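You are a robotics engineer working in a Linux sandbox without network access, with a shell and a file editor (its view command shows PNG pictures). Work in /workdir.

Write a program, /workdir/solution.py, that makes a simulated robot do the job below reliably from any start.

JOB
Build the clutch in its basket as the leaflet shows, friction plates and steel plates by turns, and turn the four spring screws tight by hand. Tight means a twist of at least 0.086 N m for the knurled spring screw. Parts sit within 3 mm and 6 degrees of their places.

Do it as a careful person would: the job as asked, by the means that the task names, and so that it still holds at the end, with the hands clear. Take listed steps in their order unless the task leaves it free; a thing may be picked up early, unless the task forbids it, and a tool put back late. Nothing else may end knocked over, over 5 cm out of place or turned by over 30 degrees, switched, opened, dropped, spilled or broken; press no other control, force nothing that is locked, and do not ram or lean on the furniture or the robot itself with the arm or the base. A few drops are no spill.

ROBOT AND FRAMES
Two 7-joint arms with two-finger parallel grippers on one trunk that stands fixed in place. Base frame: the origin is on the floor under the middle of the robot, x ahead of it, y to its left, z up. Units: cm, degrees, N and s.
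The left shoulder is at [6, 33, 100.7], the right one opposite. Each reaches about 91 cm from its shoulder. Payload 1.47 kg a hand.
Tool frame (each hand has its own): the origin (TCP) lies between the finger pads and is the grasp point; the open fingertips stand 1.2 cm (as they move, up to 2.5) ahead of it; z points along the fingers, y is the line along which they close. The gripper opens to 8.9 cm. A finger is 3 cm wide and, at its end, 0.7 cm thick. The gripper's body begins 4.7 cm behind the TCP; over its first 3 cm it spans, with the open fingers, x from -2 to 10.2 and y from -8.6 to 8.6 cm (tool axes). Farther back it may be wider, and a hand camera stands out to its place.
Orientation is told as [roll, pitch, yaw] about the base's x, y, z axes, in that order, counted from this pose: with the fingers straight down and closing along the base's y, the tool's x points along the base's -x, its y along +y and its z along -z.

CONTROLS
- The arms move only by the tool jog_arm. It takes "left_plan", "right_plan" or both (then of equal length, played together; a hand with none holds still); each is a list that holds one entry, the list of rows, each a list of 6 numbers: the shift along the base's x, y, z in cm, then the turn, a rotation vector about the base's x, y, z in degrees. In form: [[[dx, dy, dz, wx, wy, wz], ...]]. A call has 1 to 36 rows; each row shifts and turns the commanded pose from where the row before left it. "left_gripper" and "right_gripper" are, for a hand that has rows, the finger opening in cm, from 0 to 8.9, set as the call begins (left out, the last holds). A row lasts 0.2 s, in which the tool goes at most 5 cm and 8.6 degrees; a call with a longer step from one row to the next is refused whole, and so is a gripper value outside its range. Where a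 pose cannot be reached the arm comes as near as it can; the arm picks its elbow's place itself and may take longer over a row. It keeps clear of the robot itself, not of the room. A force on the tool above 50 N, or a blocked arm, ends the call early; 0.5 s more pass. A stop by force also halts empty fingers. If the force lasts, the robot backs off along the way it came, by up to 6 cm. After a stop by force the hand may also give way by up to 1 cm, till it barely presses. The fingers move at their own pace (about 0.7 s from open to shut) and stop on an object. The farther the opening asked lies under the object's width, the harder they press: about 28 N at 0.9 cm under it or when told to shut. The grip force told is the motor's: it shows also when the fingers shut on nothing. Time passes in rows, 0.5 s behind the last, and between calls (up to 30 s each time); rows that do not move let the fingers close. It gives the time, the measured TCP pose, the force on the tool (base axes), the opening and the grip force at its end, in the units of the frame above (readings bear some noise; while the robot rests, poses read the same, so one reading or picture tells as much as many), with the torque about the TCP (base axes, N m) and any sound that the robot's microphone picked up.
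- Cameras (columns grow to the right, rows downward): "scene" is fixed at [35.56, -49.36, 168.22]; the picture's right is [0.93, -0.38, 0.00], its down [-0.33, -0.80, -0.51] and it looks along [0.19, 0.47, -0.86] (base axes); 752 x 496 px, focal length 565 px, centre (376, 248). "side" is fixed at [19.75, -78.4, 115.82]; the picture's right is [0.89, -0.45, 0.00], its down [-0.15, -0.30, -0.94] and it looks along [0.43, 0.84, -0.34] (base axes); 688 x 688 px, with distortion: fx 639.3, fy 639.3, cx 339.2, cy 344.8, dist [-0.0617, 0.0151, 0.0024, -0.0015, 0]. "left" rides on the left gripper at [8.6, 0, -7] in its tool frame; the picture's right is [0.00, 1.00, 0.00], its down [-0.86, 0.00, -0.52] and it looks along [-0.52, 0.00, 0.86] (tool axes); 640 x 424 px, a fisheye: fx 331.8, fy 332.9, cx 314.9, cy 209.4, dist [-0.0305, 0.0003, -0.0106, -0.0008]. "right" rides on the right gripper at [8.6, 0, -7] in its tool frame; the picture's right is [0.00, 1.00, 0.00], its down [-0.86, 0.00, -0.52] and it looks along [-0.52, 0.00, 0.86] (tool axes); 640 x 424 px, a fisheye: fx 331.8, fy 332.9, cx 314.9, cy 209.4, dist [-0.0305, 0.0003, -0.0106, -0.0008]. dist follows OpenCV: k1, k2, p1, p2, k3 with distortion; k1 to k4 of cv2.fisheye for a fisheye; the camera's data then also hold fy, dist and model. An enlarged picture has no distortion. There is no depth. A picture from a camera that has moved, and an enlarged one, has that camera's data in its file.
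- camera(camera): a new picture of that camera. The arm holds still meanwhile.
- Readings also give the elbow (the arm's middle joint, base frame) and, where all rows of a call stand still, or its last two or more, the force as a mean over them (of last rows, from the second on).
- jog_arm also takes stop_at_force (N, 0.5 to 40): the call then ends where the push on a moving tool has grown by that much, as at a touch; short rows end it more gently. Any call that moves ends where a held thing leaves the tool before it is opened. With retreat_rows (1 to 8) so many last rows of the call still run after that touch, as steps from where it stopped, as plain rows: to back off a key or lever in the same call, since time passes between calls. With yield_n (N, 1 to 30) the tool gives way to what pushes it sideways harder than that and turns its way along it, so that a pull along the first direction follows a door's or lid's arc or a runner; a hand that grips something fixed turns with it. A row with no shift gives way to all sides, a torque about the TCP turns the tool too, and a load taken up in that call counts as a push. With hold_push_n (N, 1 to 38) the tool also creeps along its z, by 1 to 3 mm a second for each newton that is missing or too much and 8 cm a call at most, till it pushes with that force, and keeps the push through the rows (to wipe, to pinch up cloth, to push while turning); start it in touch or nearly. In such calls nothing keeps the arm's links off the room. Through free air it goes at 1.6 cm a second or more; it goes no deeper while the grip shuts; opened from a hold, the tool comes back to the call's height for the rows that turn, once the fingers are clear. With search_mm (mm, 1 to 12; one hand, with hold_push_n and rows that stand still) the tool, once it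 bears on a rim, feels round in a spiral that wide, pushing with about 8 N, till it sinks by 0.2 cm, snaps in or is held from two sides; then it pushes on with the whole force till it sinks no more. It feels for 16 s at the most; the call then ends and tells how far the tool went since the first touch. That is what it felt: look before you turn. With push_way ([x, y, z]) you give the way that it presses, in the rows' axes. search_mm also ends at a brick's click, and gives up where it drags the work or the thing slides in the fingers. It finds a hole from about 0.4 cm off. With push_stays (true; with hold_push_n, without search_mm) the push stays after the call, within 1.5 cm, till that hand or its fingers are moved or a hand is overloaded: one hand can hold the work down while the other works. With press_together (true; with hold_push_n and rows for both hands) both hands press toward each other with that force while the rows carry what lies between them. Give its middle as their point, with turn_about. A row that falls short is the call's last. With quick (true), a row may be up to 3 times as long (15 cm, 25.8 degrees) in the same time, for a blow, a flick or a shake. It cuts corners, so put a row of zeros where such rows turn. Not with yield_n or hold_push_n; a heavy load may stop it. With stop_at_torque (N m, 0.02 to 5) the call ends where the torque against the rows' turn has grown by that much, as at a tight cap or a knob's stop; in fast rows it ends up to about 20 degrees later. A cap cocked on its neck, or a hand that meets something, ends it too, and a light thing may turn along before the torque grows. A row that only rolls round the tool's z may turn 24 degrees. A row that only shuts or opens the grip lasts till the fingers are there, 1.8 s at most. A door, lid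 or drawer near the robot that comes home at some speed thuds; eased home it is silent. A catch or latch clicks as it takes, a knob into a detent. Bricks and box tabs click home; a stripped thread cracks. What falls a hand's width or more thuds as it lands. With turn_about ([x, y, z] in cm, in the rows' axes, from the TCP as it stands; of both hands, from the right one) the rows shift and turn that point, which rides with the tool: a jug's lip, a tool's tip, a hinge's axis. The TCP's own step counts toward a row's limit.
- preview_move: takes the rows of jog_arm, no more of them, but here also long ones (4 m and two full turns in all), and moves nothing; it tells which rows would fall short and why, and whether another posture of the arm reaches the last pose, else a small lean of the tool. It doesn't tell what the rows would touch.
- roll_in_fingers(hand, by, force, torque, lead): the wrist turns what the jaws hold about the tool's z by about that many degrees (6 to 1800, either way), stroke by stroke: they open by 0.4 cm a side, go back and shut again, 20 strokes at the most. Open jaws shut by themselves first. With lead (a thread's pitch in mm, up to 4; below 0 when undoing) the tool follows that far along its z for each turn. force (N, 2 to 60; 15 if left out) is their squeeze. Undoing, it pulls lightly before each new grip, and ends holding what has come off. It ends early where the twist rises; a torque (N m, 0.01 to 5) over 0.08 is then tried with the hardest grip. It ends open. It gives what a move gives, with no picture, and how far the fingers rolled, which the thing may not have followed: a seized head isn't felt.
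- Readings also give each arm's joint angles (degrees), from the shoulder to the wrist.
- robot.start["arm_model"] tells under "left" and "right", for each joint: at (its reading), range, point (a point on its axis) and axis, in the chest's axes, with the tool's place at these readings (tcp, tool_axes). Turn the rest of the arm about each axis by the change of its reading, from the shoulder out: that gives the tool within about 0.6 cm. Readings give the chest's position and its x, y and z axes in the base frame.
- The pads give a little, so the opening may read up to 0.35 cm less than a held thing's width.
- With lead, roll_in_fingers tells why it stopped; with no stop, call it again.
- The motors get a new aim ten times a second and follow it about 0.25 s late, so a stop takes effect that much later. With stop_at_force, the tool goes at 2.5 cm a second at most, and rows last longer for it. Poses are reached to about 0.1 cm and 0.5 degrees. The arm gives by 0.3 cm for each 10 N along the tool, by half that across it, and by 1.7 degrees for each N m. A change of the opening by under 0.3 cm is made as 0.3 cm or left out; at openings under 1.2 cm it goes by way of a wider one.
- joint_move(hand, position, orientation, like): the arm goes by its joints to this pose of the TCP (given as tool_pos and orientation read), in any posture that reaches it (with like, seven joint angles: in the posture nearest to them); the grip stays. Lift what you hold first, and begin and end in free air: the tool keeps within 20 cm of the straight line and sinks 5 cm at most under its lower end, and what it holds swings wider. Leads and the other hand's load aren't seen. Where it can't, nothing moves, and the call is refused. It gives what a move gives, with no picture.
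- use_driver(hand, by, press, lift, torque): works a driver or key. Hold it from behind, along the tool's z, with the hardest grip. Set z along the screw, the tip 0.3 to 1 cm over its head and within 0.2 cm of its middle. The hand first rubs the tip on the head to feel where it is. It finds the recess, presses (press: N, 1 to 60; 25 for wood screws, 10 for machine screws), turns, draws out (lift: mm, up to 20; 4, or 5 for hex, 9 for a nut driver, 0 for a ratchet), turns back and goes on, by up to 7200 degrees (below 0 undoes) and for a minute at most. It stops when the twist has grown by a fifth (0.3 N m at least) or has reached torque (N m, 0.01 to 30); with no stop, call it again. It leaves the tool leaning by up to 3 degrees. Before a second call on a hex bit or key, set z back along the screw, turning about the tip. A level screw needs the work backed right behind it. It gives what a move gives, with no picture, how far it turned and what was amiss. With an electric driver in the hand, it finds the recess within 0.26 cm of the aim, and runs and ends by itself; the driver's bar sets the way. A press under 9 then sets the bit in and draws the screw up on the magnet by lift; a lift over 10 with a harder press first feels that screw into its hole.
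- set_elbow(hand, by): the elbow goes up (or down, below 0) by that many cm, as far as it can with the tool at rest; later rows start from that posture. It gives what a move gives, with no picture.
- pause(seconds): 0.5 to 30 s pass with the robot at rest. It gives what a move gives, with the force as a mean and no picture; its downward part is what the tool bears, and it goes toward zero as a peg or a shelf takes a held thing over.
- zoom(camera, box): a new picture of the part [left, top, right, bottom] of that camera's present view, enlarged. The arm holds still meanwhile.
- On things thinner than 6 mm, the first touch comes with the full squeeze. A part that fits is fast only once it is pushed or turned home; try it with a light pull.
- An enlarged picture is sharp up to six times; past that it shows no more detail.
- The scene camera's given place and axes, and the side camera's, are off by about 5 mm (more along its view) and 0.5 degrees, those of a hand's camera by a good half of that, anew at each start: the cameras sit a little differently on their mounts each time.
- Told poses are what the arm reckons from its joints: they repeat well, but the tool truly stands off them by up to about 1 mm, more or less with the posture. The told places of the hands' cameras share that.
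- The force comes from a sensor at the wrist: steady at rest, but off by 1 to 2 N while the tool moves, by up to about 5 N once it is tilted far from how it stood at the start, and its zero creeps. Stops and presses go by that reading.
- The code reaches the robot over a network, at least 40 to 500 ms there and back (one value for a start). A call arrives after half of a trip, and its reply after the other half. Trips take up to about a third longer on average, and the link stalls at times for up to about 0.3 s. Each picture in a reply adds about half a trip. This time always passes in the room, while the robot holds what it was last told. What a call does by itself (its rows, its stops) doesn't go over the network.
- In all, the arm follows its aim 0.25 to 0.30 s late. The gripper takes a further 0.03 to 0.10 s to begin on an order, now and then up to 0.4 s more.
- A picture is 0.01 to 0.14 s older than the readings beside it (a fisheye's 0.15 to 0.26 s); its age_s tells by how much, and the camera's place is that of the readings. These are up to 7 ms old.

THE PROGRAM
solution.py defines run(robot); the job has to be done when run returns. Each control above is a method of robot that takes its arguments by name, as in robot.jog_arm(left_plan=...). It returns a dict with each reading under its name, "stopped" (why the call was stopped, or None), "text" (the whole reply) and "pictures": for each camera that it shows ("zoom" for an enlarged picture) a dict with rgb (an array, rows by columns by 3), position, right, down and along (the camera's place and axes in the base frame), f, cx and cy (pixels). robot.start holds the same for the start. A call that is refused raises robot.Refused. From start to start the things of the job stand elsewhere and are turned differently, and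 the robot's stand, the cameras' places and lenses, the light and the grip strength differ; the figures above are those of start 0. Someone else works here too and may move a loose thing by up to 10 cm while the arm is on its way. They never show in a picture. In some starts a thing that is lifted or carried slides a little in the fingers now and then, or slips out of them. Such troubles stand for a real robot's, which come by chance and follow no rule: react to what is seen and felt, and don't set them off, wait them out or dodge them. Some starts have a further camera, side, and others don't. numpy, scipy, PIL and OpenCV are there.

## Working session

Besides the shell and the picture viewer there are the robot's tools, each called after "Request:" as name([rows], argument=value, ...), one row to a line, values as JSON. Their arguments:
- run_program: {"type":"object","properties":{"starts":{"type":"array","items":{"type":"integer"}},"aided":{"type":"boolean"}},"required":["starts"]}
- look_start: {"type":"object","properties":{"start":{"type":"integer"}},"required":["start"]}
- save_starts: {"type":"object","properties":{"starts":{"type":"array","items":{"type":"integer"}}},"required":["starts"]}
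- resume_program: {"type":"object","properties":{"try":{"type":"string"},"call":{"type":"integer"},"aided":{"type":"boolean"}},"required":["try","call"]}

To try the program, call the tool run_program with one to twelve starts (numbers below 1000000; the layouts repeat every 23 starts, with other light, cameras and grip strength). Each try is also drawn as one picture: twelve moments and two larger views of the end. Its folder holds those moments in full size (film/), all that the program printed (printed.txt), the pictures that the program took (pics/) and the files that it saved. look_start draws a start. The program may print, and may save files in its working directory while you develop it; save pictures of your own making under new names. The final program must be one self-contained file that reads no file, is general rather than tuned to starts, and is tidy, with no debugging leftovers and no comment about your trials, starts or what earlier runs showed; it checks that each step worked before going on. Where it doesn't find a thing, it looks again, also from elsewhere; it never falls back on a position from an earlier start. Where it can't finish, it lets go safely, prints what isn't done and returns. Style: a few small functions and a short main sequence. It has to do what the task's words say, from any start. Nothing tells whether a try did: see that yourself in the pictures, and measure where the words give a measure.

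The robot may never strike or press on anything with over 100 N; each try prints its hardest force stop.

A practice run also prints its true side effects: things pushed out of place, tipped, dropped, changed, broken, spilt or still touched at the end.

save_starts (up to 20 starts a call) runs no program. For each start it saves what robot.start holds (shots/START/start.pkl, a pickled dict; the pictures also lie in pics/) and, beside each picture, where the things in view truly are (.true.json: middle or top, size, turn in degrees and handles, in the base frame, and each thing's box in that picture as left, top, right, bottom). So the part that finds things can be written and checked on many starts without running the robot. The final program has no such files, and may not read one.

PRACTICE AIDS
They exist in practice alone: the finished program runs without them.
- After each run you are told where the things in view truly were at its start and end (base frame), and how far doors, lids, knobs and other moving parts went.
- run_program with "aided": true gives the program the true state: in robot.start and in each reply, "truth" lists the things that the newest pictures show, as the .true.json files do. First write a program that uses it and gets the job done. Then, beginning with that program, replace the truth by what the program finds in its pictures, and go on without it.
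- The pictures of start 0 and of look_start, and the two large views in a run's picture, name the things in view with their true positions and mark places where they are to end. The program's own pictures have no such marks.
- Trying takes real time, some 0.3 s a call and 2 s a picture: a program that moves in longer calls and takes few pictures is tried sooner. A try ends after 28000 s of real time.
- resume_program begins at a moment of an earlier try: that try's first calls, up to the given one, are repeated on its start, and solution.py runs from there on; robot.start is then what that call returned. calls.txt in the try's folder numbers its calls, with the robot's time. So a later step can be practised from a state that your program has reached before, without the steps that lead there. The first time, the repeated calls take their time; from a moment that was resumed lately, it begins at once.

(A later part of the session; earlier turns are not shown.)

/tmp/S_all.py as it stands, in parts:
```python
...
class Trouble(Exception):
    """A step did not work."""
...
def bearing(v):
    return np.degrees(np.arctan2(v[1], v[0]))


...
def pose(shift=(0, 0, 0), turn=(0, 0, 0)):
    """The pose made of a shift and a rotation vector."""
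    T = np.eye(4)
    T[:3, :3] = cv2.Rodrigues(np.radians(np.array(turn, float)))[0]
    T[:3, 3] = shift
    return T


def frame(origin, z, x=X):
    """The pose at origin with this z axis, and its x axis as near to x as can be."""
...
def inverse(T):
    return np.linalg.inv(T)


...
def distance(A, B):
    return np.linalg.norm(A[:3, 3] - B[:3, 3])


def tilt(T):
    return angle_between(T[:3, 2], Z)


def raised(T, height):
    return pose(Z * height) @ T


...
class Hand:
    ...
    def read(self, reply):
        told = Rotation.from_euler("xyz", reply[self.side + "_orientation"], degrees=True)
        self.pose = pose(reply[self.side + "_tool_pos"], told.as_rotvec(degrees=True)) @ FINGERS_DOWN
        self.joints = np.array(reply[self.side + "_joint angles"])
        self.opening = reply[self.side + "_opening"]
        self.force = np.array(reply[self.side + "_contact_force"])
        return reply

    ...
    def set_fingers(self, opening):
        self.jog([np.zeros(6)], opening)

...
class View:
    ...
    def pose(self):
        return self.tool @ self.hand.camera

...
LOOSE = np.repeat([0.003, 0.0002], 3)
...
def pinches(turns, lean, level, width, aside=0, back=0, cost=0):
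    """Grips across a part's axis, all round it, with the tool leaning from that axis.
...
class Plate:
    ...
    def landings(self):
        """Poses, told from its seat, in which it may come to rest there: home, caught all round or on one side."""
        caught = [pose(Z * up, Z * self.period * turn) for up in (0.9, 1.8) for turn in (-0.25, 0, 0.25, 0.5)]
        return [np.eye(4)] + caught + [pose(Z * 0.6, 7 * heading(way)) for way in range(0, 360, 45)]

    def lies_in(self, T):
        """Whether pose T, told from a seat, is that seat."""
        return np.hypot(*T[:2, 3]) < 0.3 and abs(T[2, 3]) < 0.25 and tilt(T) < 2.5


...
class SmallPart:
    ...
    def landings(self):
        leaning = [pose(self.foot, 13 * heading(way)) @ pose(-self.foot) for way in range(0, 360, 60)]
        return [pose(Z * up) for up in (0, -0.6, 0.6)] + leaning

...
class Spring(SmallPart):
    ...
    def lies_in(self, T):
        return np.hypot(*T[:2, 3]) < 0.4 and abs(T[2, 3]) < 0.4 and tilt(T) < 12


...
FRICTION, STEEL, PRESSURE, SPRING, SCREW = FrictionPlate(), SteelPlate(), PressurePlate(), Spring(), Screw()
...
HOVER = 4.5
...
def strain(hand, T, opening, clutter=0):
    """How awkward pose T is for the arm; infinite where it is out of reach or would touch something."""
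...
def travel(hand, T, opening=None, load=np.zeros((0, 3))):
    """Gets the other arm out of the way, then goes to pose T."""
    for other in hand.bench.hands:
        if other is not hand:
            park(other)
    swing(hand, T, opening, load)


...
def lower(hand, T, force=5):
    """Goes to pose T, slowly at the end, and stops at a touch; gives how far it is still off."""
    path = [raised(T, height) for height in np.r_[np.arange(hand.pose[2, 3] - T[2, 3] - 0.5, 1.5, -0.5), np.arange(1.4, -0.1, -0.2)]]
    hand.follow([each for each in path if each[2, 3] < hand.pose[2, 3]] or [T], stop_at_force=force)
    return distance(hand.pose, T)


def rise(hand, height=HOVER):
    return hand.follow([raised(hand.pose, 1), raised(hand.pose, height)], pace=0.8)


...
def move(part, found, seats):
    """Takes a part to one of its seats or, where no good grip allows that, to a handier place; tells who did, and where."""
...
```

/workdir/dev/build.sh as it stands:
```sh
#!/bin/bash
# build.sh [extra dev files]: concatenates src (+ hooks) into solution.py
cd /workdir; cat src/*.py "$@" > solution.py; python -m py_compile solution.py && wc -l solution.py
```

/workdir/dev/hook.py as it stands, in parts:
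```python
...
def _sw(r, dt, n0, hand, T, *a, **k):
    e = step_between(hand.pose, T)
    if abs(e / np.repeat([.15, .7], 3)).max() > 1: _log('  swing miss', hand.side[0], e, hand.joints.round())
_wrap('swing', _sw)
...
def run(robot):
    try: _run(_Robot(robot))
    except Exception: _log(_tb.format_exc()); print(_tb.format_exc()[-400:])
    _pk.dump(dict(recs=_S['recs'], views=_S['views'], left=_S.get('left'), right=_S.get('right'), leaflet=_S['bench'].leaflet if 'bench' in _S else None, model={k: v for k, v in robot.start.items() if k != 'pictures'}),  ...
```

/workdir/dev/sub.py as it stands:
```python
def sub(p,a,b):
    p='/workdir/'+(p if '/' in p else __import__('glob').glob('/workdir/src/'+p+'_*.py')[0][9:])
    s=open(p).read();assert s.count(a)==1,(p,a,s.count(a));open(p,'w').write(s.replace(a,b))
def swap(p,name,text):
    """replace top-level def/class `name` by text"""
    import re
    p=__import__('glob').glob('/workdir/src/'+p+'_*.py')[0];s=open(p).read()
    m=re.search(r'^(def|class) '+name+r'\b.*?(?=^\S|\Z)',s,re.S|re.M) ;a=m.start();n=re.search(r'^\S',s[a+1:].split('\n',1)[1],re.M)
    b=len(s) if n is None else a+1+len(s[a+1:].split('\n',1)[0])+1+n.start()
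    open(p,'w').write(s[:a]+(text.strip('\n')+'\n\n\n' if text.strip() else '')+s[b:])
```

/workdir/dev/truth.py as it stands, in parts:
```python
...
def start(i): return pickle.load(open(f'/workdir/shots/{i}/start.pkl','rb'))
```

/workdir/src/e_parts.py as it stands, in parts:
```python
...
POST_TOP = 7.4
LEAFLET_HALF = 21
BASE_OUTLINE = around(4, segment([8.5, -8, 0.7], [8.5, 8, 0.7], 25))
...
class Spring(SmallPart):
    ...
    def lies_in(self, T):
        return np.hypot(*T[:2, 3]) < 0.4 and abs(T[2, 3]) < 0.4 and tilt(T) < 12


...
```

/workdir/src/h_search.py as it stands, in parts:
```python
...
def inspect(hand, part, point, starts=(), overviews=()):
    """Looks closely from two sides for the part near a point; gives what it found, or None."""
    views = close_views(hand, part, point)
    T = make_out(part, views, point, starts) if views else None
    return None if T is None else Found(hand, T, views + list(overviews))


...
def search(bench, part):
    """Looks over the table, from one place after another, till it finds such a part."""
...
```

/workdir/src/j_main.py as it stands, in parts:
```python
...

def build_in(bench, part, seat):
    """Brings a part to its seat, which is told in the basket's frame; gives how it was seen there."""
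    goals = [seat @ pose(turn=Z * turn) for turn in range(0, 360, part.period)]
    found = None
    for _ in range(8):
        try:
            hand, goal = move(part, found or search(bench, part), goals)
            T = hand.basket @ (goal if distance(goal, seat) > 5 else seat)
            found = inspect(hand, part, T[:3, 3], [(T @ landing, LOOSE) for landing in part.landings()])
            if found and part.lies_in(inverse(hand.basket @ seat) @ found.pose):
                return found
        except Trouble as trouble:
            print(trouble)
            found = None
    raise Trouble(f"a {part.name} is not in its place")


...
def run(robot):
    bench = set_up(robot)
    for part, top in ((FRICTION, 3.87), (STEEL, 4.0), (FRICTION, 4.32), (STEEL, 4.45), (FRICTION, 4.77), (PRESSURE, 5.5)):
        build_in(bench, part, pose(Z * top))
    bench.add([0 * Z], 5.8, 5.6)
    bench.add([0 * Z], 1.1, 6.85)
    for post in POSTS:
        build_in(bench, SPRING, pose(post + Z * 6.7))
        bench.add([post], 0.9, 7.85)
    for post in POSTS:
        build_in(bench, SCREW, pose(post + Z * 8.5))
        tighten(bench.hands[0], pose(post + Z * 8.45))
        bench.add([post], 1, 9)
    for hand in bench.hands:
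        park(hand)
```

```bash
cd /workdir && python - <<'E'
import sys; sys.path.insert(0,'dev')
from sub import *
sub('e','return np.hypot(*T[:2, 3]) < 0.4 and abs(T[2, 3]) < 0.4 and tilt(T) < 12','return np.hypot(*T[:2, 3]) < 0.4 and abs(T[2, 3]) < 0.8 and tilt(T) < 15')
swap('j','build_in','''
def check(hand, part, goal):
    """Looks how a part has come to rest that was to go to a goal in the basket's frame."""
    T = hand.basket @ goal
    return inspect(hand, part, T[:3, 3], [(T @ landing, LOOSE) for landing in part.landings()])


def build_in(bench, part, seat):
    """Brings a part to its seat, which is told in the basket's frame."""
    seats = [seat @ pose(turn=Z * turn) for turn in range(0, 360, part.period)]
    found = None
    for _ in range(8):
        try:
            hand, goal = move(part, found or search(bench, part), seats)
        except Trouble as trouble:
            print(trouble)
            hand, goal = bench.hands[0], seat
        found = check(hand, part, goal if distance(goal, seat) > 5 else seat)
        if found and part.lies_in(inverse(hand.basket @ seat) @ found.pose):
            return
    raise Trouble(f"a {part.name} is not in its place")
''')
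swap('j','tighten','''
def roll(hand, torque):
    """Turns the screw between the fingers; tells whether its twist rose to this torque."""
    for _ in range(4):
        reply = hand.read(hand.robot.roll_in_fingers(hand=hand.side, by=1800, force=15, torque=torque, lead=1))
        if "stopped" in reply["text"]:
            return "rose to the torque" in reply["text"]
    return False


def tighten(hand, post):
    """Turns a screw that stands in its post till it is tight and all the way down."""
    height = SCREW_LOOSE
    for _ in range(3):
        head = hand.basket @ pose(post + Z * height)
        grips = pinches(bearing(post) + np.arange(0, 360, 90), 0, 0.35, 1.7)
        T = min((head @ grip.pose for grip in grips), key=lambda T: strain(hand, raised(T, 1), 3.6))
        travel(hand, raised(T, HOVER), 3.6)
        tight = lower(hand, T) < 0.4 and roll(hand, 0.12) and roll(hand, 0.14)
        hand.set_fingers(3)
        rise(hand)
        found = check(hand, SCREW, pose(post + Z * SCREW_TIGHT))
        if found:
            height = np.clip(found.pose[2, 3] - hand.basket[2, 3], SCREW_TIGHT, SCREW_LOOSE)
        if tight and found and height < SCREW_TIGHT + 0.3:
            return
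    raise Trouble("a screw is not tight")
''')
sub('j','tighten(bench.hands[0], pose(post + Z * 8.45))','tighten(bench.hands[0], post)')
sub('e','LEAFLET_HALF = 21','SCREW_LOOSE, SCREW_TIGHT = 8.45, 7.85\nLEAFLET_HALF = 21')
sub('dev/hook.py',"print(_tb.format_exc()[-400:])","print(_tb.format_exc()[-100:])")
E
cat > dev/summ.py <<'E'
"""summ.py PREFIX: anomalies in the logs of runs/PREFIX_start*"""
import sys,glob,re,numpy as np
for d in sorted(glob.glob(f'/workdir/runs/{sys.argv[1]}_start*'),key=lambda d:int(d.split('start')[-1])):
    L=open(d+'/log.txt').read().split('\n');out=[];n=dict(plan=0,none=0)
    for l in L:
        if ' plan ' in l: n['plan']+=1
        if 'NONE' in l: n['none']+=1
        bad=any(w in l for w in('TROUBLE','REFUSED','Traceback','Error','Trouble','swing miss','left the tool','first touch','False','blocked','fell short','could not'))
        m=re.search(r'lower off ([\d.]+)',l)
        if m and float(m[1])>.25: bad=True
        m=re.search(r'err \[([^\]]*)\]',l)
        if m:
            e=np.array(m[1].split(),float)
            if np.hypot(*e[:2])>.2 or abs(e[2])>.36: bad=True
        if 'jog_arm [' in l and 'changed by as much' not in l: bad=True
        if 'roll_in' in l and 'stopped' in l and 'rose' not in l: bad=True
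        if bad: out.append(re.sub(r'; the commanded pose[^\'"]*','',l)[:int(sys.argv[3]) if len(sys.argv)>3 else 170])
    print('==',d.split('/')[-1],n,L[-2][:14]); print('\n'.join(out[:int(sys.argv[2]) if len(sys.argv)>2 else 12]))
E
dev/build.sh dev/hook.py
```

```text
1093 solution.py
```

Request:
run_program(starts=[1,2,3,7,13,16,19,20], aided=true)

```text
start 1: the program ran to its end; ended at 1804 s after 524 calls; force stops 0; side effects: none; picture: runs/022_start1/film.png
truly, at the start (base frame, cm): brown friction plate middle [50.4, 30.9, 75.5], turned -90.0 degrees; plain steel plate middle [49.5, -3.9, 75.5], turned -82.0 degrees; brown friction plate middle [50.4, 46.3, 75.5], turned -72.0 degrees; plain steel plate middle [48.7, -18.8, 75.5], turned -60.0 degrees; brown friction plate middle [65.0, 33.3, 75.5], turned -54.0 degrees; red pressure plate middle [61.7, 55.3, 76.0], turned 164.0 degrees; clutch spring middle [68.3, -1.2, 75.1], turned 73.0 degrees; clutch spring middle [60.3, -5.7, 75.1], turned -174.0 degrees; clutch spring middle [61.3, -14.9, 75.1], turned -117.0 degrees; clutch spring middle [61.9, -20.3, 75.1], turned -113.0 degrees; knurled spring screw middle [59.4, 1.0, 75.0], turned -38.0 degrees; knurled spring screw middle [79.5, -13.0, 75.0], turned 84.0 degrees; knurled spring screw middle [66.7, -5.9, 75.0], turned -53.0 degrees; knurled spring screw middle [74.9, -18.8, 75.0], turned -7.0 degrees; wooden plate rest middle [49.1, -11.3, 74.7], turned -93.0 degrees; wooden plate rest middle [50.4, 38.6, 74.7], turned -90.0 degrees
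truly, at the end (base frame, cm): brown friction plate middle [59.0, 14.0, 78.6], turned -90.0 degrees; plain steel plate middle [59.0, 13.9, 78.4], turned -90.0 degrees; brown friction plate middle [59.0, 14.0, 77.7], turned -90.0 degrees; plain steel plate middle [59.0, 13.9, 78.0], turned -60.0 degrees; brown friction plate middle [59.0, 13.9, 78.2], turned -45.0 degrees; red pressure plate middle [59.0, 14.0, 79.8], turned 180.0 degrees; clutch spring middle [60.8, 16.0, 80.7], turned 90.0 degrees; clutch spring middle [57.2, 12.1, 80.7], turned -151.0 degrees; clutch spring middle [60.9, 12.1, 80.7], turned -97.0 degrees; clutch spring middle [57.0, 15.9, 80.7], turned -90.0 degrees; knurled spring screw middle [57.1, 12.1, 81.6], turned -23.0 degrees; knurled spring screw middle [60.9, 15.9, 81.6], turned -23.0 degrees; knurled spring screw middle [57.1, 15.9, 81.6], turned -167.0 degrees; knurled spring screw middle [60.9, 12.1, 81.6], turned -30.0 degrees; wooden plate rest middle [50.4, 38.6, 74.7], turned -90.0 degrees; wooden plate rest middle [65.0, 41.0, 74.7], turned -90.0 degrees
the spring has been moved

start 2: the program ran to its end; ended at 1000 s after 418 calls; force stops 0; side effects: none; picture: runs/022_start2/film.png
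truly, at the start (base frame, cm): brown friction plate middle [52.3, 20.6, 75.5], turned -95.0 degrees; plain steel plate middle [55.8, -23.5, 75.5], turned -83.0 degrees; brown friction plate middle [53.6, 35.9, 75.5], turned -77.0 degrees; plain steel plate middle [54.6, -38.5, 75.5], turned -61.0 degrees; brown friction plate middle [67.7, 19.3, 75.5], turned -59.0 degrees; red pressure plate middle [66.3, 31.7, 76.4], turned 116.0 degrees; clutch spring middle [63.6, -13.2, 75.1], turned 17.0 degrees; clutch spring middle [66.0, -19.6, 75.1], turned -178.0 degrees; clutch spring middle [68.5, -32.8, 75.1], turned -127.0 degrees; clutch spring middle [80.8, -30.7, 75.1], turned -72.0 degrees; knurled spring screw middle [74.5, -21.4, 76.0], turned -90.0 degrees; knurled spring screw middle [85.3, -31.4, 75.0], turned 45.0 degrees; knurled spring screw middle [67.7, -28.2, 75.0], turned 106.0 degrees; knurled spring screw middle [66.0, -37.1, 75.0], turned 95.0 degrees; wooden plate rest middle [55.2, -31.0, 74.7], turned -94.0 degrees; drilled screw block middle [74.5, -28.0, 75.1], turned -90.0 degrees
truly, at the end (base frame, cm): brown friction plate middle [64.0, -1.0, 78.6], turned -90.0 degrees; plain steel plate middle [64.0, -0.9, 78.0], turned -60.0 degrees; brown friction plate middle [64.0, -1.0, 78.2], turned -90.0 degrees; plain steel plate middle [63.9, -0.9, 78.4], turned -60.0 degrees; brown friction plate middle [64.0, -1.0, 77.7], turned -45.0 degrees; red pressure plate middle [64.0, -1.0, 79.8], turned 89.0 degrees; clutch spring middle [62.2, 0.9, 80.7], turned 23.0 degrees; clutch spring middle [65.9, -3.0, 80.7], turned -117.0 degrees; clutch spring middle [71.1, -11.0, 74.9], turned 53.0 degrees; clutch spring middle [65.9, 0.9, 80.7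], turned -48.0 degrees; knurled spring screw middle [74.5, -21.4, 76.0], turned -90.0 degrees; knurled spring screw middle [85.3, -31.4, 75.0], turned 45.0 degrees; knurled spring screw middle [67.7, -28.2, 75.0], turned 106.0 degrees; knurled spring screw middle [59.5, -41.5, 75.0], turned -119.0 degrees; leaflet middle [88.2, -2.8, 87.3], turned -90.0 degrees; wooden plate rest middle [68.4, 26.9, 74.7], turned -95.0 degrees
the arm was stopped on its way
the spring did not come up
the spring lies where it can't be gripped
the spring lies where it can't be gripped
the spring lies where it can't be gripped
the spring lies where it can't be gripped
the spring lies where it can't be gripped
the spring lies where it can't be gripped
the spring lies where it can't be gripped
the spring lies where it can't be gripped
aise Trouble(f"a {part.name} is not in its place")
<run_path>.Trouble: a spring is not in its place

start 3: the program ran to its end; ended at 1874 s after 515 calls; force stops 0; side effects: none; picture: runs/022_start3/film.png
truly, at the start (base frame, cm): brown friction plate middle [53.1, 24.2, 75.5], turned -92.0 degrees; plain steel plate middle [55.1, -19.6, 75.5], turned -85.0 degrees; brown friction plate middle [53.7, 39.6, 75.5], turned -74.0 degrees; plain steel plate middle [53.5, -34.6, 75.5], turned -63.0 degrees; brown friction plate middle [68.6, 23.6, 75.5], turned -56.0 degrees; red pressure plate middle [63.5, 47.7, 75.8], turned -85.0 degrees; clutch spring middle [51.6, -7.3, 75.1], turned -45.0 degrees; clutch spring middle [66.2, -19.4, 75.1], turned -89.0 degrees; clutch spring middle [68.6, -24.8, 75.1], turned 111.0 degrees; clutch spring middle [65.6, -43.3, 75.1], turned 128.0 degrees; knurled spring screw middle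 [74.5, -16.4, 76.0], turned -90.0 degrees; knurled spring screw middle [74.5, -20.8, 76.0], turned -90.0 degrees; knurled spring screw middle [84.8, -25.8, 75.0], turned 11.0 degrees; knurled spring screw middle [66.9, -32.4, 75.0], turned 95.0 degrees; wooden plate rest middle [53.4, 31.9, 74.7], turned -92.0 degrees; wooden plate rest middle [54.3, -27.1, 74.7], turned -96.0 degrees
truly, at the end (base frame, cm): brown friction plate middle [64.0, 3.9, 78.2], turned -90.0 degrees; plain steel plate middle [64.0, 4.0, 78.0], turned -60.0 degrees; brown friction plate middle [63.9, 4.0, 78.6], turned -90.0 degrees; plain steel plate middle [64.0, 4.1, 78.4], turned -60.0 degrees; brown friction plate middle [64.0, 3.9, 77.7], turned -45.0 degrees; red pressure plate middle [63.9, 4.0, 79.8], turned 180.0 degrees; clutch spring middle [62.2, 2.1, 80.7], turned -43.0 degrees; clutch spring middle [66.0, 2.1, 80.7], turned -69.0 degrees; clutch spring middle [62.1, 6.0, 80.7], turned 135.0 degrees; clutch spring middle [65.9, 5.9, 80.7], turned 172.0 degrees; knurled spring screw middle [65.9, 5.9, 81.6], turned -65.0 degrees; knurled spring screw middle [62.1, 5.9, 81.6], turned -72.0 degrees; knurled spring screw middle [65.9, 2.1, 81.6], turned 112.0 degrees; knurled spring screw middle [62.1, 2.1, 81.6], turned -96.0 degrees; wooden plate rest middle [53.4, 31.9, 74.7], turned -92.0 degrees; wooden plate rest middle [54.3, -27.1, 74.7], turned -96.0 degrees
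the grip on the spring is 0.68 cm wide

start 7: the program ran to its end; ended at 2001 s after 559 calls; force stops 0; side effects: none; picture: runs/022_start7/film.png
truly, at the start (base frame, cm): brown friction plate middle [34.1, 28.8, 75.5], turned -92.0 degrees; plain steel plate middle [34.5, -13.2, 75.5], turned -83.0 degrees; brown friction plate middle [34.6, 44.2, 75.5], turned -74.0 degrees; plain steel plate middle [33.4, -28.2, 75.5], turned -61.0 degrees; brown friction plate middle [49.6, 28.2, 75.5], turned -56.0 degrees; red pressure plate middle [46.0, 44.3, 76.3], turned 22.0 degrees; clutch spring middle [42.0, -3.3, 75.1], turned -165.0 degrees; clutch spring middle [54.6, -3.0, 75.1], turned 172.0 degrees; clutch spring middle [44.2, -20.7, 75.1], turned 159.0 degrees; clutch spring middle [43.7, -14.2, 75.1], turned 4.0 degrees; knurled spring screw middle [50.3, -10.0, 76.0], turned -92.0 degrees; knurled spring screw middle [57.6, -18.3, 75.0], turned -114.0 degrees; knurled spring screw middle [71.3, -20.9, 75.0], turned -36.0 degrees; knurled spring screw middle [56.1, -29.0, 75.0], turned -52.0 degrees; wooden plate rest middle [33.9, -20.7, 74.7], turned -94.0 degrees; drilled screw block middle [50.0, -16.6, 75.1], turned -92.0 degrees
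truly, at the end (base frame, cm): brown friction plate middle [44.0, 9.0, 78.6], turned -90.0 degrees; plain steel plate middle [44.0, 9.0, 78.0], turned 0.0 degrees; brown friction plate middle [44.0, 8.9, 77.7], turned -90.0 degrees; plain steel plate middle [44.0, 8.9, 78.4], turned -60.0 degrees; brown friction plate middle [43.9, 8.9, 78.2], turned -45.0 degrees; red pressure plate middle [43.9, 9.0, 79.8], turned 0.0 degrees; clutch spring middle [45.8, 10.9, 80.7], turned -158.0 degrees; clutch spring middle [42.1, 11.0, 80.7], turned -171.0 degrees; clutch spring middle [45.9, 7.1, 80.7], turned -172.0 degrees; clutch spring middle [42.1, 7.0, 80.7], turned 21.0 degrees; knurled spring screw middle [45.9, 10.9, 81.6], turned -59.0 degrees; knurled spring screw middle [42.1, 10.9, 81.6], turned -116.0 degrees; knurled spring screw middle [45.9, 7.1, 81.6], turned 131.0 degrees; knurled spring screw middle [42.1, 7.1, 81.6], turned 132.0 degrees; wooden plate rest middle [34.4, 36.5, 74.7], turned -92.0 degrees; wooden plate rest middle [49.9, 35.9, 74.7], turned -92.0 degrees
the fingers met something on their way to the steel plate
the fingers met something on their way to the steel plate
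the fingers met something on their way to the steel plate
the spring has been moved

start 13: the program ran to its end; ended at 762 s after 362 calls; force stops 0; side effects: none; picture: runs/022_start13/film.png
truly, at the start (base frame, cm): brown friction plate middle [53.1, 37.0, 75.5], turned -96.0 degrees; plain steel plate middle [52.5, -8.7, 75.5], turned -67.0 degrees; brown friction plate middle [54.5, 52.4, 75.5], turned -78.0 degrees; plain steel plate middle [55.7, -23.4, 75.5], turned -45.0 degrees; brown friction plate middle [68.5, 35.3, 75.5], turned -60.0 degrees; red pressure plate middle [63.4, 45.1, 76.1], turned 61.0 degrees; clutch spring middle [71.0, 3.6, 75.1], turned -50.0 degrees; clutch spring middle [63.3, -9.7, 75.1], turned -25.0 degrees; clutch spring middle [67.8, -20.3, 75.1], turned -88.0 degrees; clutch spring middle [75.7, -26.2, 75.1], turned 62.0 degrees; knurled spring screw middle [64.6, -1.9, 75.0], turned 151.0 degrees; knurled spring screw middle [84.5, -11.8, 75.0], turned -74.0 degrees; knurled spring screw middle [70.3, -11.6, 75.0], turned 96.0 degrees; knurled spring screw middle [81.6, -21.1, 75.0], turned -35.0 degrees; wooden plate rest middle [53.9, 44.6, 74.7], turned -96.0 degrees; wooden plate rest middle [54.1, -16.1, 74.7], turned -78.0 degrees
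truly, at the end (base frame, cm): brown friction plate middle [64.0, 13.9, 77.7], turned -90.0 degrees; plain steel plate middle [64.0, 14.0, 78.0], turned -90.0 degrees; brown friction plate middle [64.0, 14.0, 78.2], turned -90.0 degrees; plain steel plate middle [64.0, 14.0, 78.4], turned 120.0 degrees; brown friction plate middle [69.8, 34.5, 75.5], turned -58.0 degrees; red pressure plate middle [63.4, 45.0, 75.9], turned 60.0 degrees; clutch spring middle [71.0, 3.6, 75.1], turned -50.0 degrees; clutch spring middle [63.3, -9.7, 75.1], turned -25.0 degrees; clutch spring middle [67.8, -20.3, 75.1], turned -88.0 degrees; clutch spring middle [75.7, -26.2, 75.1], turned 62.0 degrees; knurled spring screw middle [64.6, -1.9, 75.0], turned 151.0 degrees; knurled spring screw middle [84.5, -11.8, 75.0], turned -74.0 degrees; knurled spring screw middle [70.3, -11.6, 75.0], turned 96.0 degrees; knurled spring screw middle [81.6, -21.1, 75.0], turned -35.0 degrees; leaflet middle [89.1, 13.9, 87.3], turned -90.0 degrees; wooden plate rest middle [69.8, 42.9, 74.7], turned -94.0 degrees
the friction plate is not where it was
the fingers met something on their way to the friction plate
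the fingers met something on their way to the friction plate
the fingers met something on their way to the friction plate
the fingers met something on their way to the friction plate
the fingers met something on their way to the friction plate
the fingers met something on their way to the friction plate
the fingers met something on their way to the friction plate
the fingers met something on their way to the friction plate
the fingers met something on their way to the friction plate
the fingers met something on their way to the friction plate
the fingers met something on their way to the friction plate
the fingers met something on their way to the friction plate
uble(f"a {part.name} is not in its place")
<run_path>.Trouble: a friction plate is not in its place

start 16: the program ran to its end; ended at 1762 s after 542 calls; force stops 0; side effects: none; picture: runs/022_start16/film.png
truly, at the start (base frame, cm): brown friction plate middle [53.9, 27.9, 75.5], turned -89.0 degrees; plain steel plate middle [52.7, -13.4, 75.5], turned -74.0 degrees; brown friction plate middle [53.5, 43.3, 75.6], turned -71.0 degrees; plain steel plate middle [54.1, -28.3, 75.5], turned -52.0 degrees; brown friction plate middle [69.4, 28.1, 75.5], turned -53.0 degrees; red pressure plate middle [63.7, 39.2, 76.5], turned -6.0 degrees; clutch spring middle [64.5, -14.3, 75.1], turned 117.0 degrees; clutch spring middle [72.1, -10.3, 75.1], turned -72.0 degrees; clutch spring middle [70.7, -27.1, 75.1], turned 60.0 degrees; clutch spring middle [66.9, -22.9, 75.1], turned 137.0 degrees; knurled spring screw middle [73.8, -6.8, 75.3], turned -40.0 degrees; knurled spring screw middle [75.9, -24.2, 76.0], turned -87.0 degrees; knurled spring screw middle [76.2, -28.6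, 76.0], turned -87.0 degrees; knurled spring screw middle [88.4, -27.5, 75.0], turned -129.0 degrees; wooden plate rest middle [53.4, -20.9, 74.7], turned -85.0 degrees; wooden plate rest middle [53.8, 35.6, 74.7], turned -89.0 degrees
truly, at the end (base frame, cm): brown friction plate middle [64.0, 3.9, 78.2], turned -90.0 degrees; plain steel plate middle [63.9, 4.0, 78.4], turned -60.0 degrees; brown friction plate middle [64.0, 4.0, 78.6], turned -90.0 degrees; plain steel plate middle [64.0, 4.0, 78.0], turned -59.0 degrees; brown friction plate middle [64.0, 4.0, 77.7], turned -45.0 degrees; red pressure plate middle [64.0, 4.0, 79.8], turned -90.0 degrees; clutch spring middle [62.0, 5.9, 80.7], turned 128.0 degrees; clutch spring middle [65.9, 5.9, 80.7], turned -80.0 degrees; clutch spring middle [65.9, 2.1, 80.7], turned 83.0 degrees; clutch spring middle [62.1, 2.1, 80.7], turned 157.0 degrees; knurled spring screw middle [73.8, -6.8, 75.3], turned -40.0 degrees; knurled spring screw middle [65.9, 5.9, 81.6], turned -39.0 degrees; knurled spring screw middle [62.1, 5.9, 81.6], turned -12.0 degrees; knurled spring screw middle [88.4, -27.5, 75.0], turned -129.0 degrees; leaflet middle [90.0, -2.0, 87.3], turned -90.0 degrees; wooden plate rest middle [69.3, 35.8, 74.7], turned -89.0 degrees
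the grip on the spring is 0.75 cm wide
the screw lies where it can't be gripped
the screw lies where it can't be gripped
the screw lies where it can't be gripped
the screw lies where it can't be gripped
the screw lies where it can't be gripped
the screw lies where it can't be gripped
the screw lies where it can't be gripped
the screw lies where it can't be gripped
raise Trouble(f"a {part.name} is not in its place")
<run_path>.Trouble: a screw is not in its place

start 19: the program ran to its end; ended at 1922 s after 664 calls; force stops 0; side effects: none; picture: runs/022_start19/film.png
truly, at the start (base frame, cm): brown friction plate middle [48.4, 21.4, 75.5], turned -89.0 degrees; plain steel plate middle [49.3, -19.2, 75.5], turned -82.0 degrees; brown friction plate middle [48.2, 36.8, 75.5], turned -71.0 degrees; plain steel plate middle [48.6, -34.2, 75.5], turned -60.0 degrees; brown friction plate middle [65.0, 23.3, 75.5], turned -54.0 degrees; red pressure plate middle [66.6, 44.9, 76.2], turned -151.0 degrees; clutch spring middle [60.1, -9.4, 75.1], turned 134.0 degrees; clutch spring middle [52.7, -8.8, 75.1], turned -70.0 degrees; clutch spring middle [58.9, -28.4, 75.1], turned -100.0 degrees; clutch spring middle [73.3, -38.4, 75.1], turned 162.0 degrees; knurled spring screw middle [71.9, -1.0, 75.0], turned 43.0 degrees; knurled spring screw middle [79.1, -17.8, 75.0], turned 104.0 degrees; knurled spring screw middle [83.9, -24.2, 75.0], turned 36.0 degrees; knurled spring screw middle [63.1, -33.6, 75.0], turned -120.0 degrees; wooden plate rest middle [48.9, -26.7, 74.7], turned -93.0 degrees; wooden plate rest middle [48.3, 29.1, 74.7], turned -89.0 degrees
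truly, at the end (base frame, cm): brown friction plate middle [59.0, 4.0, 78.6], turned -90.0 degrees; plain steel plate middle [59.0, 4.0, 78.0], turned -60.0 degrees; brown friction plate middle [59.0, 4.0, 77.7], turned -90.0 degrees; plain steel plate middle [58.9, 4.0, 78.4], turned -60.0 degrees; brown friction plate middle [59.0, 4.0, 78.2], turned -45.0 degrees; red pressure plate middle [59.1, 4.0, 79.8], turned 90.0 degrees; clutch spring middle [60.9, 2.1, 80.7], turned 143.0 degrees; clutch spring middle [57.1, 5.8, 80.7], turned -62.0 degrees; clutch spring middle [57.1, 2.1, 80.7], turned -66.0 degrees; clutch spring middle [60.9, 5.9, 80.7], turned -152.0 degrees; knurled spring screw middle [57.1, 5.9, 81.6], turned 111.0 degrees; knurled spring screw middle [60.9, 5.9, 81.6], turned -162.0 degrees; knurled spring screw middle [60.9, 2.1, 81.6], turned -59.0 degrees; knurled spring screw middle [44.7, -16.7, 75.0], turned 140.0 degrees; wooden plate rest middle [48.3, 29.1, 74.7], turned -89.0 degrees; leaflet middle [84.8, 7.5, 87.3], turned -90.0 degrees
the fingers met something on their way to the steel plate
the grip on the spring is 0.72 cm wide
the arm was stopped on its way
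the fingers met something on their way to the screw
the fingers met something on their way to the screw
the fingers met something on their way to the screw
the fingers met something on their way to the screw
the fingers met something on their way to the screw
the fingers met something on their way to the screw
raise Trouble(f"a {part.name} is not in its place")
<run_path>.Trouble: a screw is not in its place

start 20: the program ran to its end; ended at 1716 s after 614 calls; force stops 0; side effects: none; picture: runs/022_start20/film.png
truly, at the start (base frame, cm): brown friction plate middle [29.0, 30.6, 75.5], turned -88.0 degrees; plain steel plate middle [28.3, -3.8, 75.5], turned -79.0 degrees; brown friction plate middle [28.4, 46.0, 75.5], turned -70.0 degrees; plain steel plate middle [28.3, -18.8, 75.5], turned -57.0 degrees; brown friction plate middle [45.0, 33.3, 75.5], turned -54.0 degrees; red pressure plate middle [44.4, 52.5, 76.4], turned 78.0 degrees; clutch spring middle [38.0, 0.0, 75.1], turned 154.0 degrees; clutch spring middle [47.2, -0.7, 75.1], turned 37.0 degrees; clutch spring middle [40.4, -7.3, 75.1], turned 141.0 degrees; clutch spring middle [39.4, -26.5, 75.1], turned -180.0 degrees; knurled spring screw middle [45.8, -8.7, 76.0], turned -82.0 degrees; knurled spring screw middle [59.6, -13.1, 75.0], turned 16.0 degrees; knurled spring screw middle [66.1, -12.0, 75.0], turned -53.0 degrees; knurled spring screw middle [54.7, -23.4, 75.0], turned -81.0 degrees; leaflet middle [63.9, 14.0, 87.3], turned -90.0 degrees; wooden plate rest middle [28.3, -11.3, 74.7], turned -90.0 degrees
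truly, at the end (base frame, cm): brown friction plate middle [39.0, 14.0, 78.7], turned 0.0 degrees; plain steel plate middle [38.9, 14.0, 78.4], turned 0.0 degrees; brown friction plate middle [39.0, 13.9, 77.7], turned -90.0 degrees; plain steel plate middle [39.0, 14.0, 78.0], turned -60.0 degrees; brown friction plate middle [39.0, 13.9, 78.2], turned -45.0 degrees; red pressure plate middle [39.1, 14.0, 79.8], turned -90.0 degrees; clutch spring middle [37.1, 15.9, 80.7], turned 165.0 degrees; clutch spring middle [40.9, 15.9, 80.7], turned 46.0 degrees; clutch spring middle [37.0, 12.1, 80.7], turned 166.0 degrees; clutch spring middle [40.8, 12.0, 80.7], turned -144.0 degrees; knurled spring screw middle [40.9, 15.9, 81.6], turned -12.0 degrees; knurled spring screw middle [59.5, -13.5, 75.0], turned -91.0 degrees; knurled spring screw middle [50.5, -5.1, 75.3], turned -111.0 degrees; knurled spring screw middle [54.7, -23.4, 75.0], turned -81.0 degrees; wooden plate rest middle [28.8, 38.3, 74.7], turned -88.0 degrees; leaflet middle [61.4, 27.2, 87.3], turned -99.0 degrees
the screw does not go onto its post
the screw does not go onto its post
the screw does not go onto its post
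the screw does not go onto its post
the screw does not go onto its post
the screw does not go onto its post
the arm was stopped on its way
the screw lies where it can't be gripped
raise Trouble(f"a {part.name} is not in its place")
<run_path>.Trouble: a screw is not in its place
```

```bash
cd /workdir; python dev/summ.py 022 14
```

```text
== 022_start1 {'plan': 18, 'none': 4} [523 1799s] in
[190 430s] reach_for TROUBLE the spring has been moved
[502 1588s]   lower off 0.46 F [0.1 0.4 0.7] j [   5.   65.   22.   73.   72.   79. -134.]
[503 1606s]    jog_arm ['the right tool went since the first touch: [-0.15, -0.08, -0.14]']
== 022_start2 {'plan': 19, 'none': 10} 
[237 556s]    jog_arm ['heard: thud', 'stopped in row 7 (right hand): the held thing left the tool']
[237 556s] swing TROUBLE the arm was stopped on its way
[237 556s] place TROUBLE the arm was stopped on its way
[258 613s]    jog_arm ['stopped in row 10 (right hand): the held thing left the tool']
[258 613s] pick TROUBLE the spring did not come up
[266 634s]   swing miss l [-0.06 -0.16 -0.02 -0.23  0.03  0.28] [ -0.  30.  26. 100.  23.  35. -28.]
[284 675s]   refit q0.00 moved [0. 0. 0. 0. 0. 0.] [65.91 -2.76 85.22] tilt 0 err [0.01 0.24 0.02] true tilt 2
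[301 712s] inspect r spring q0.57 [ 71.01 -10.79  74.84] tilt 94 err [-0.09  0.21 -0.06] true tilt 90 0.7s
[301 712s] plan TROUBLE the spring lies where it can't be gripped
[317 751s] inspect r spring q0.56 [ 71.04 -10.79  74.85] tilt 94 err [-0.06  0.21 -0.05] true tilt 90 0.7s
[317 751s] plan TROUBLE the spring lies where it can't be gripped
[333 790s] plan TROUBLE the spring lies where it can't be gripped
[348 827s] plan TROUBLE the spring lies where it can't be gripped
[363 865s] plan TROUBLE the spring lies where it can't be gripped
== 022_start3 {'plan': 16, 'none': 10} [514 1868s] in
[213 512s] pick TROUBLE the grip on the spring is 0.68 cm wide
== 022_start7 {'plan': 18, 'none': 9} [557 1994s] in
[68 180s]   lower off 0.48 F [0.3 0.2 0.6] j [ 57.  54.  14.  69. -13.  58.  56.]
[68 180s] pick TROUBLE the fingers met something on their way to the steel plate
[139 344s]   lower off 0.47 F [ 0.  -0.1  0.5] j [61. 53.  7. 70. -7. 58. 53.]
[139 344s] pick TROUBLE the fingers met something on their way to the steel plate
[160 395s]   lower off 0.45 F [ 0.2 -0.5  0.2] j [ 55.  54.  18.  69. -17.  59.  58.]
[160 395s] pick TROUBLE the fingers met something on their way to the steel plate
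[327 788s] reach_for TROUBLE the spring has been moved
== 022_start13 {'plan': 17, 'none': 13} 
[45 116s]   refit q0.43 moved [-0.07 -0.02 -0.01  0.14  0.55  0.09] [68.42 35.39 79.95] tilt 1 err [-0.58  0.59  4.45] true tilt 0
[47 120s] refit TROUBLE the friction plate is not where it was
[47 120s] place TROUBLE the friction plate is not where it was
[50 130s]   lower off 0.43 F [ 0.2 -0.5  0.8] j [-9. 44.  9. 87. -9. 50. -2.]
[116 270s]   lower off 0.53 F [0.  0.2 1.3] j [-12.  45.  14.  85. -13.  51.  11.]
[116 270s] pick TROUBLE the fingers met something on their way to the friction plate
[133 304s]   lower off 0.50 F [-0.1  0.3  1.3] j [-13.  45.  15.  85. -14.  51.  12.]
[133 304s] pick TROUBLE the fingers met something on their way to the friction plate
[151 338s]   lower off 0.50 F [0.  0.4 1.3] j [-13.  46.  16.  84. -15.  52.  13.]
[151 338s] pick TROUBLE the fingers met something on their way to the friction plate
[170 374s]   lower off 0.54 F [-0.1  0.1  1.3] j [-4. 45.  4. 84. -4. 51.  6.]
[170 374s] pick TROUBLE the fingers met something on their way to the friction plate
[236 520s]   lower off 0.49 F [0.  0.6 1.3] j [-6. 45.  7. 85. -6. 50.  8.]
[236 520s] pick TROUBLE the fingers met something on their way to the friction plate
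== 022_start16 {'plan': 21, 'none': 16} 
[194 517s]   refit q0.00 moved [0. 0. 0. 0. 0. 0.] [65.73  6.02 85.26] tilt 0 err [-0.17  0.12  0.16] true tilt 0
[263 708s] pick TROUBLE the grip on the spring is 0.75 cm wide
[388 1339s] plan TROUBLE the screw lies where it can't be gripped
[410 1398s] plan TROUBLE the screw lies where it can't be gripped
[432 1458s] plan TROUBLE the screw lies where it can't be gripped
[454 1517s] plan TROUBLE the screw lies where it can't be gripped
[475 1575s] plan TROUBLE the screw lies where it can't be gripped
[491 1620s] plan TROUBLE the screw lies where it can't be gripped
[512 1678s] plan TROUBLE the screw lies where it can't be gripped
[534 1738s] plan TROUBLE the screw lies where it can't be gripped
[542 1761s] Traceback (most recent call last):
    raise Trouble(f"a {part.name} is not in its place")
<run_path>.Trouble: a screw is not in its place
== 022_start19 {'plan': 24, 'none': 12} 
[115 253s]   lower off 0.42 F [-0.4 -0.4  1.3] j [  7.  13.  -8. 138.   4.  30.  11.]
[115 253s] pick TROUBLE the fingers met something on their way to the steel plate
[289 620s] pick TROUBLE the grip on the spring is 0.72 cm wide
[500 1560s]    jog_arm ['heard: thud', 'stopped in row 15 (right hand): the held thing left the tool']
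[500 1560s] swing TROUBLE the arm was stopped on its way
[500 1560s] place TROUBLE the arm was stopped on its way
[526 1621s]   lower off 1.24 F [-0.7 -0.4  1. ] j [ 15.  14.   3. 134.  19.  35. -14.]
[526 1621s] pick TROUBLE the fingers met something on their way to the screw
[527 1622s]   lower off 1.24 F [-0.3  0.   0.3] j [ 15.  14.   3. 134.  19.  35. -14.]
[549 1673s]   lower off 1.34 F [0.1 0.  1.1] j [  1.  19.  22. 127. -12.  44.  18.]
[549 1673s] pick TROUBLE the fingers met something on their way to the screw
[550 1674s]   lower off 1.33 F [-0.1 -0.3  1.2] j [  1.  19.  22. 127. -12.  44.  18.]
[572 1724s]   lower off 1.22 F [0.2 0.1 0.4] j [ -2.  15.  24. 134. -16.  33.  21.]
[572 1724s] pick TROUBLE the fingers met something on their way to the screw
== 022_start20 {'plan': 19, 'none': 16} 
[350 960s]    jog_arm ['right hand out of reach, approached as far as the arm can: row 20 (row 20: the arm would meet the other arm; short by 1.0 cm and 3.0 degrees)']
[352 962s]    jog_arm ['right hand out of reach, approached as far as the arm can: row 1 (row 1: the arm would meet the other arm; short by 1.9 cm and 5.0 degrees)']
[352 962s]   swing miss r [-2.01  1.68 -0.91 -0.04 -5.98  3.41] [ 94.  56. -20.  77. -56.  97. 128.]
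[354 963s]    jog_arm ['right hand out of reach, approached as far as the arm can: row 1 (row 1: the arm would meet the other arm; short by 0.5 cm and 1.0 degrees)']
[355 964s]    jog_arm ['right hand out of reach, approached as far as the arm can: row 1 (row 1: the arm would meet the other arm; short by 2.7 cm and 7.0 degrees)']
[355 964s]   lower off 6.02 F [-0.9 -3.7 -2.1] j [ 94.  56. -20.  77. -56.  97. 128.]
[356 987s]    jog_arm ['the right tool went since the first touch: [0.41, -0.31, -0.36]']
[356 987s] place TROUBLE the screw does not go onto its post
[389 1074s]    jog_arm ['right hand out of reach, approached as far as the arm can: row 18 (row 18: the arm would meet the other arm; short by 0.8 cm and 2.0 degrees)']
[391 1076s]    jog_arm ['right hand out of reach, approached as far as the arm can: row 1 (row 1: the arm would meet the other arm; short by 1.8 cm and 4.0 degrees)']
[391 1076s]   swing miss r [-1.79  1.69  0.85 -1.18 -4.54  3.6 ] [ 91.  57. -14.  77. -60.  99. 132.]
[393 1077s]    jog_arm ['right hand out of reach, approached as far as the arm can: row 1 (row 1: the arm would meet the other arm; short by 0.5 cm and 1.0 degrees)']
[394 1078s]    jog_arm ['right hand out of reach, approached as far as the arm can: row 1 (row 1: the arm would meet the other arm; short by 2.5 cm and 6.0 degrees)']
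[394 1078s]   lower off 4.40 F [-0.9 -4.1 -1.9] j [ 91.  57. -14.  77. -60.  99. 132.]
```

View /workdir/runs/022_start20/film.png

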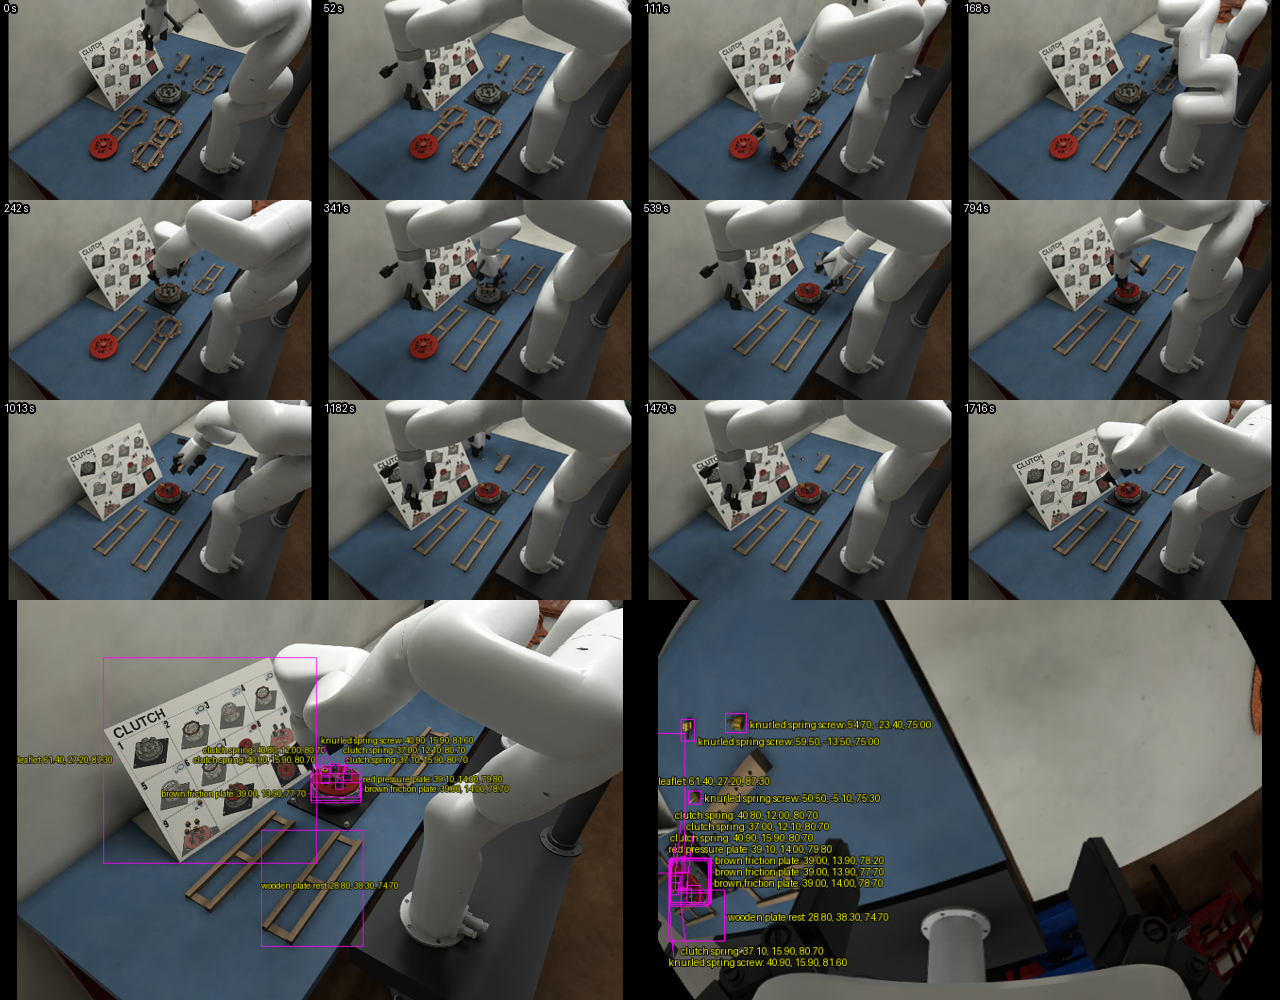

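```bash
cd /workdir && tail -32 runs/022_start20/log.txt | cut -c1-200 | grep -v refit | head -24; grep -n "plan" runs/022_start20/log.txt | tail -9 | cut -c1-120
```

```text
[551 1556s]    jog_arm ['right hand out of reach, approached as far as the arm can: row 7 (row 7: the arm would meet the other arm; short by 0.4 cm and 0.0 degrees)']
[553 1566s]   lower off 0.08 F [0.  0.3 0.3] j [ 21.  41.  -7.  94.  18.  42. 109.]
[553 1566s] put_back
[562 1586s] inspect l screw q0.52 ('NONE at', array([37.11, 15.92, 82.49])) 0.6s
[566 1595s] candidates screw [[41.0, 23.0], [66.0, -14.0], [60.0, -14.0], [54.0, -24.0]]
[571 1606s] inspect r screw q0.00 ('NONE at', array([41.28, 22.98, 75.38])) 0.3s
[576 1621s] inspect r screw q0.77 [ 66.21 -12.72  75.02] tilt 98 err [0.01 0.08 0.02] true tilt 98 1.2s
[576 1621s] plan r cost 1.0 crowd 0.0 w1.68 lean 90 goal [-1.91  1.91  8.5 ] 0.1s
[579 1631s]   reach_for q0.80 [ 66.21 -12.72  75.02] tilt 98 err [0.01 0.08 0.02] true tilt 98
[580 1636s]   lower off 0.04 F [0.  0.7 0.3] j [ 32.  42. -19.  95.  28.  42. 108.]
[584 1643s]    jog_arm ['stopped in row 9 (right hand): the held thing left the tool; the commanded pose is now the measured one']
[584 1643s] swing TROUBLE the arm was stopped on its way
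[584 1643s] place TROUBLE the arm was stopped on its way
[584 1643s] put_back
[594 1665s] inspect l screw q0.49 ('NONE at', array([37.11, 15.92, 82.49])) 0.6s
[597 1673s] candidates screw [[41.0, 23.0], [50.0, -5.0], [60.0, -14.0], [54.0, -24.0]]
[602 1684s] inspect r screw q0.00 ('NONE at', array([41.28, 22.98, 75.38])) 0.3s
[606 1695s] inspect r screw q0.79 [50.57 -5.14 75.49] tilt 180 err [ 0.07 -0.04  0.19] true tilt 180 1.4s
[606 1695s] plan TROUBLE the screw lies where it can't be gripped
[614 1715s] inspect l screw q0.50 ('NONE at', array([37.11, 15.92, 82.49])) 0.6s
[614 1715s] Traceback (most recent call last):
  File "solution.py", line 1091, in run
    try: _run(_Robot(robot))
         ~~~~^^^^^^^^^^^^^^^
96:[296 677s] plan r cost 0.0 crowd 0.0 w1.68 lean 0 goal [1.91 1.91 8.5 ] 3.0s
113:[343 940s] plan r cost 1.0 crowd 0.0 w1.68 lean 90 goal [-1.91  1.91  8.5 ] 0.2s
132:[382 1052s] plan r cost 1.0 crowd 0.0 w1.68 lean 90 goal [-1.91  1.91  8.5 ] 0.2s
151:[422 1167s] plan r cost 1.0 crowd 0.0 w1.68 lean 90 goal [-1.91  1.91  8.5 ] 0.2s
171:[460 1281s] plan r cost 1.0 crowd 0.0 w1.68 lean 90 goal [-1.91  1.91  8.5 ] 0.2s
190:[499 1393s] plan r cost 1.0 crowd 0.0 w1.68 lean 90 goal [-1.91  1.91  8.5 ] 0.2s
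210:[537 1506s] plan r cost 1.0 crowd 0.0 w1.68 lean 90 goal [-1.91  1.91  8.5 ] 0.2s
230:[576 1621s] plan r cost 1.0 crowd 0.0 w1.68 lean 90 goal [-1.91  1.91  8.5 ] 0.1s
242:[606 1695s] plan TROUBLE the screw lies where it can't be gripped
```

```bash
cd /workdir && cat > /tmp/exp.py <<'E'
E
mkdir -p keep/runs && for s in 2 7 13 16 19 20; do cp -r runs/022_start$s keep/runs/; done; cat src/a_head.py src/b_hand.py src/c_view.py > /dev/null; cp solution.py /tmp/solution_022.py
cat > solution.py <<'E'
import numpy as np
def run(robot):
    p = robot.start["pictures"]
    for cam in ("side", "scene"):
        if cam not in p: continue
        t = [x for x in robot.start["truth"] if x["name"] == "leaflet"][0]
        c = p[cam]; R = np.array([c["right"], c["down"], c["along"]])
        pts = [np.array(t["centre"]) + [dx, dy, dz] for dy in (-21, 21) for dx, dz in ((-9.5, -13.3), (9.5, 13.3))]
        s = (np.array(pts) - c["position"]) @ R.T; u = s[:, :2] / s[:, 2:] * c["f"] + [c["cx"], c["cy"]]
        box = np.r_[u.min(0), u.max(0)].clip(0, None).astype(int).tolist()
        robot.zoom(camera=cam, box=box)
    robot.jog_arm(left_plan=[[[-1, 0, 0, 0, -8, 0]] * 10 + [[0] * 6] * 3])
    robot.camera(camera="left")
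E
ls keep keep/008 2>/dev/null | head -30; ls runs | head -30
```

```text
keep:
008
009
011
data
runs

keep/008:
000_left.json
000_left.png
000_right.json
000_right.png
000_scene.json
000_scene.png
000_side.json
000_side.png
006_zoom.json
006_zoom.png
011_zoom.json
011_zoom.png
015_zoom.json
015_zoom.png
022_zoom.json
022_zoom.png
028_zoom.json
028_zoom.png
031_zoom.json
031_zoom.png
039_zoom.json
039_zoom.png
003_start0
004_start0
005_start0
006_start0
007_start0
008_start0
009_start0
010_start0
011_start0
012_start0
013_start0
014_start0
014_start13
014_start16
014_start20
014_start6
014_start7
015_start0
015_start13
015_start16
015_start6
016_start0
016_start13
016_start16
017_start0
018_start0
019_start0
020_start0
021_start0
021_start13
```

```bash
cd /workdir && cat > solution.py <<'E'
import numpy as np
def run(robot):
    robot.jog_arm(left_plan=[[[0, 0, 0, 0, -5, 0]] * 8 + [[0] * 6] * 3])
    robot.camera(camera="left")
    robot.zoom(camera="left", box=[120, 0, 560, 330])
E
```

```text
(no output)
```

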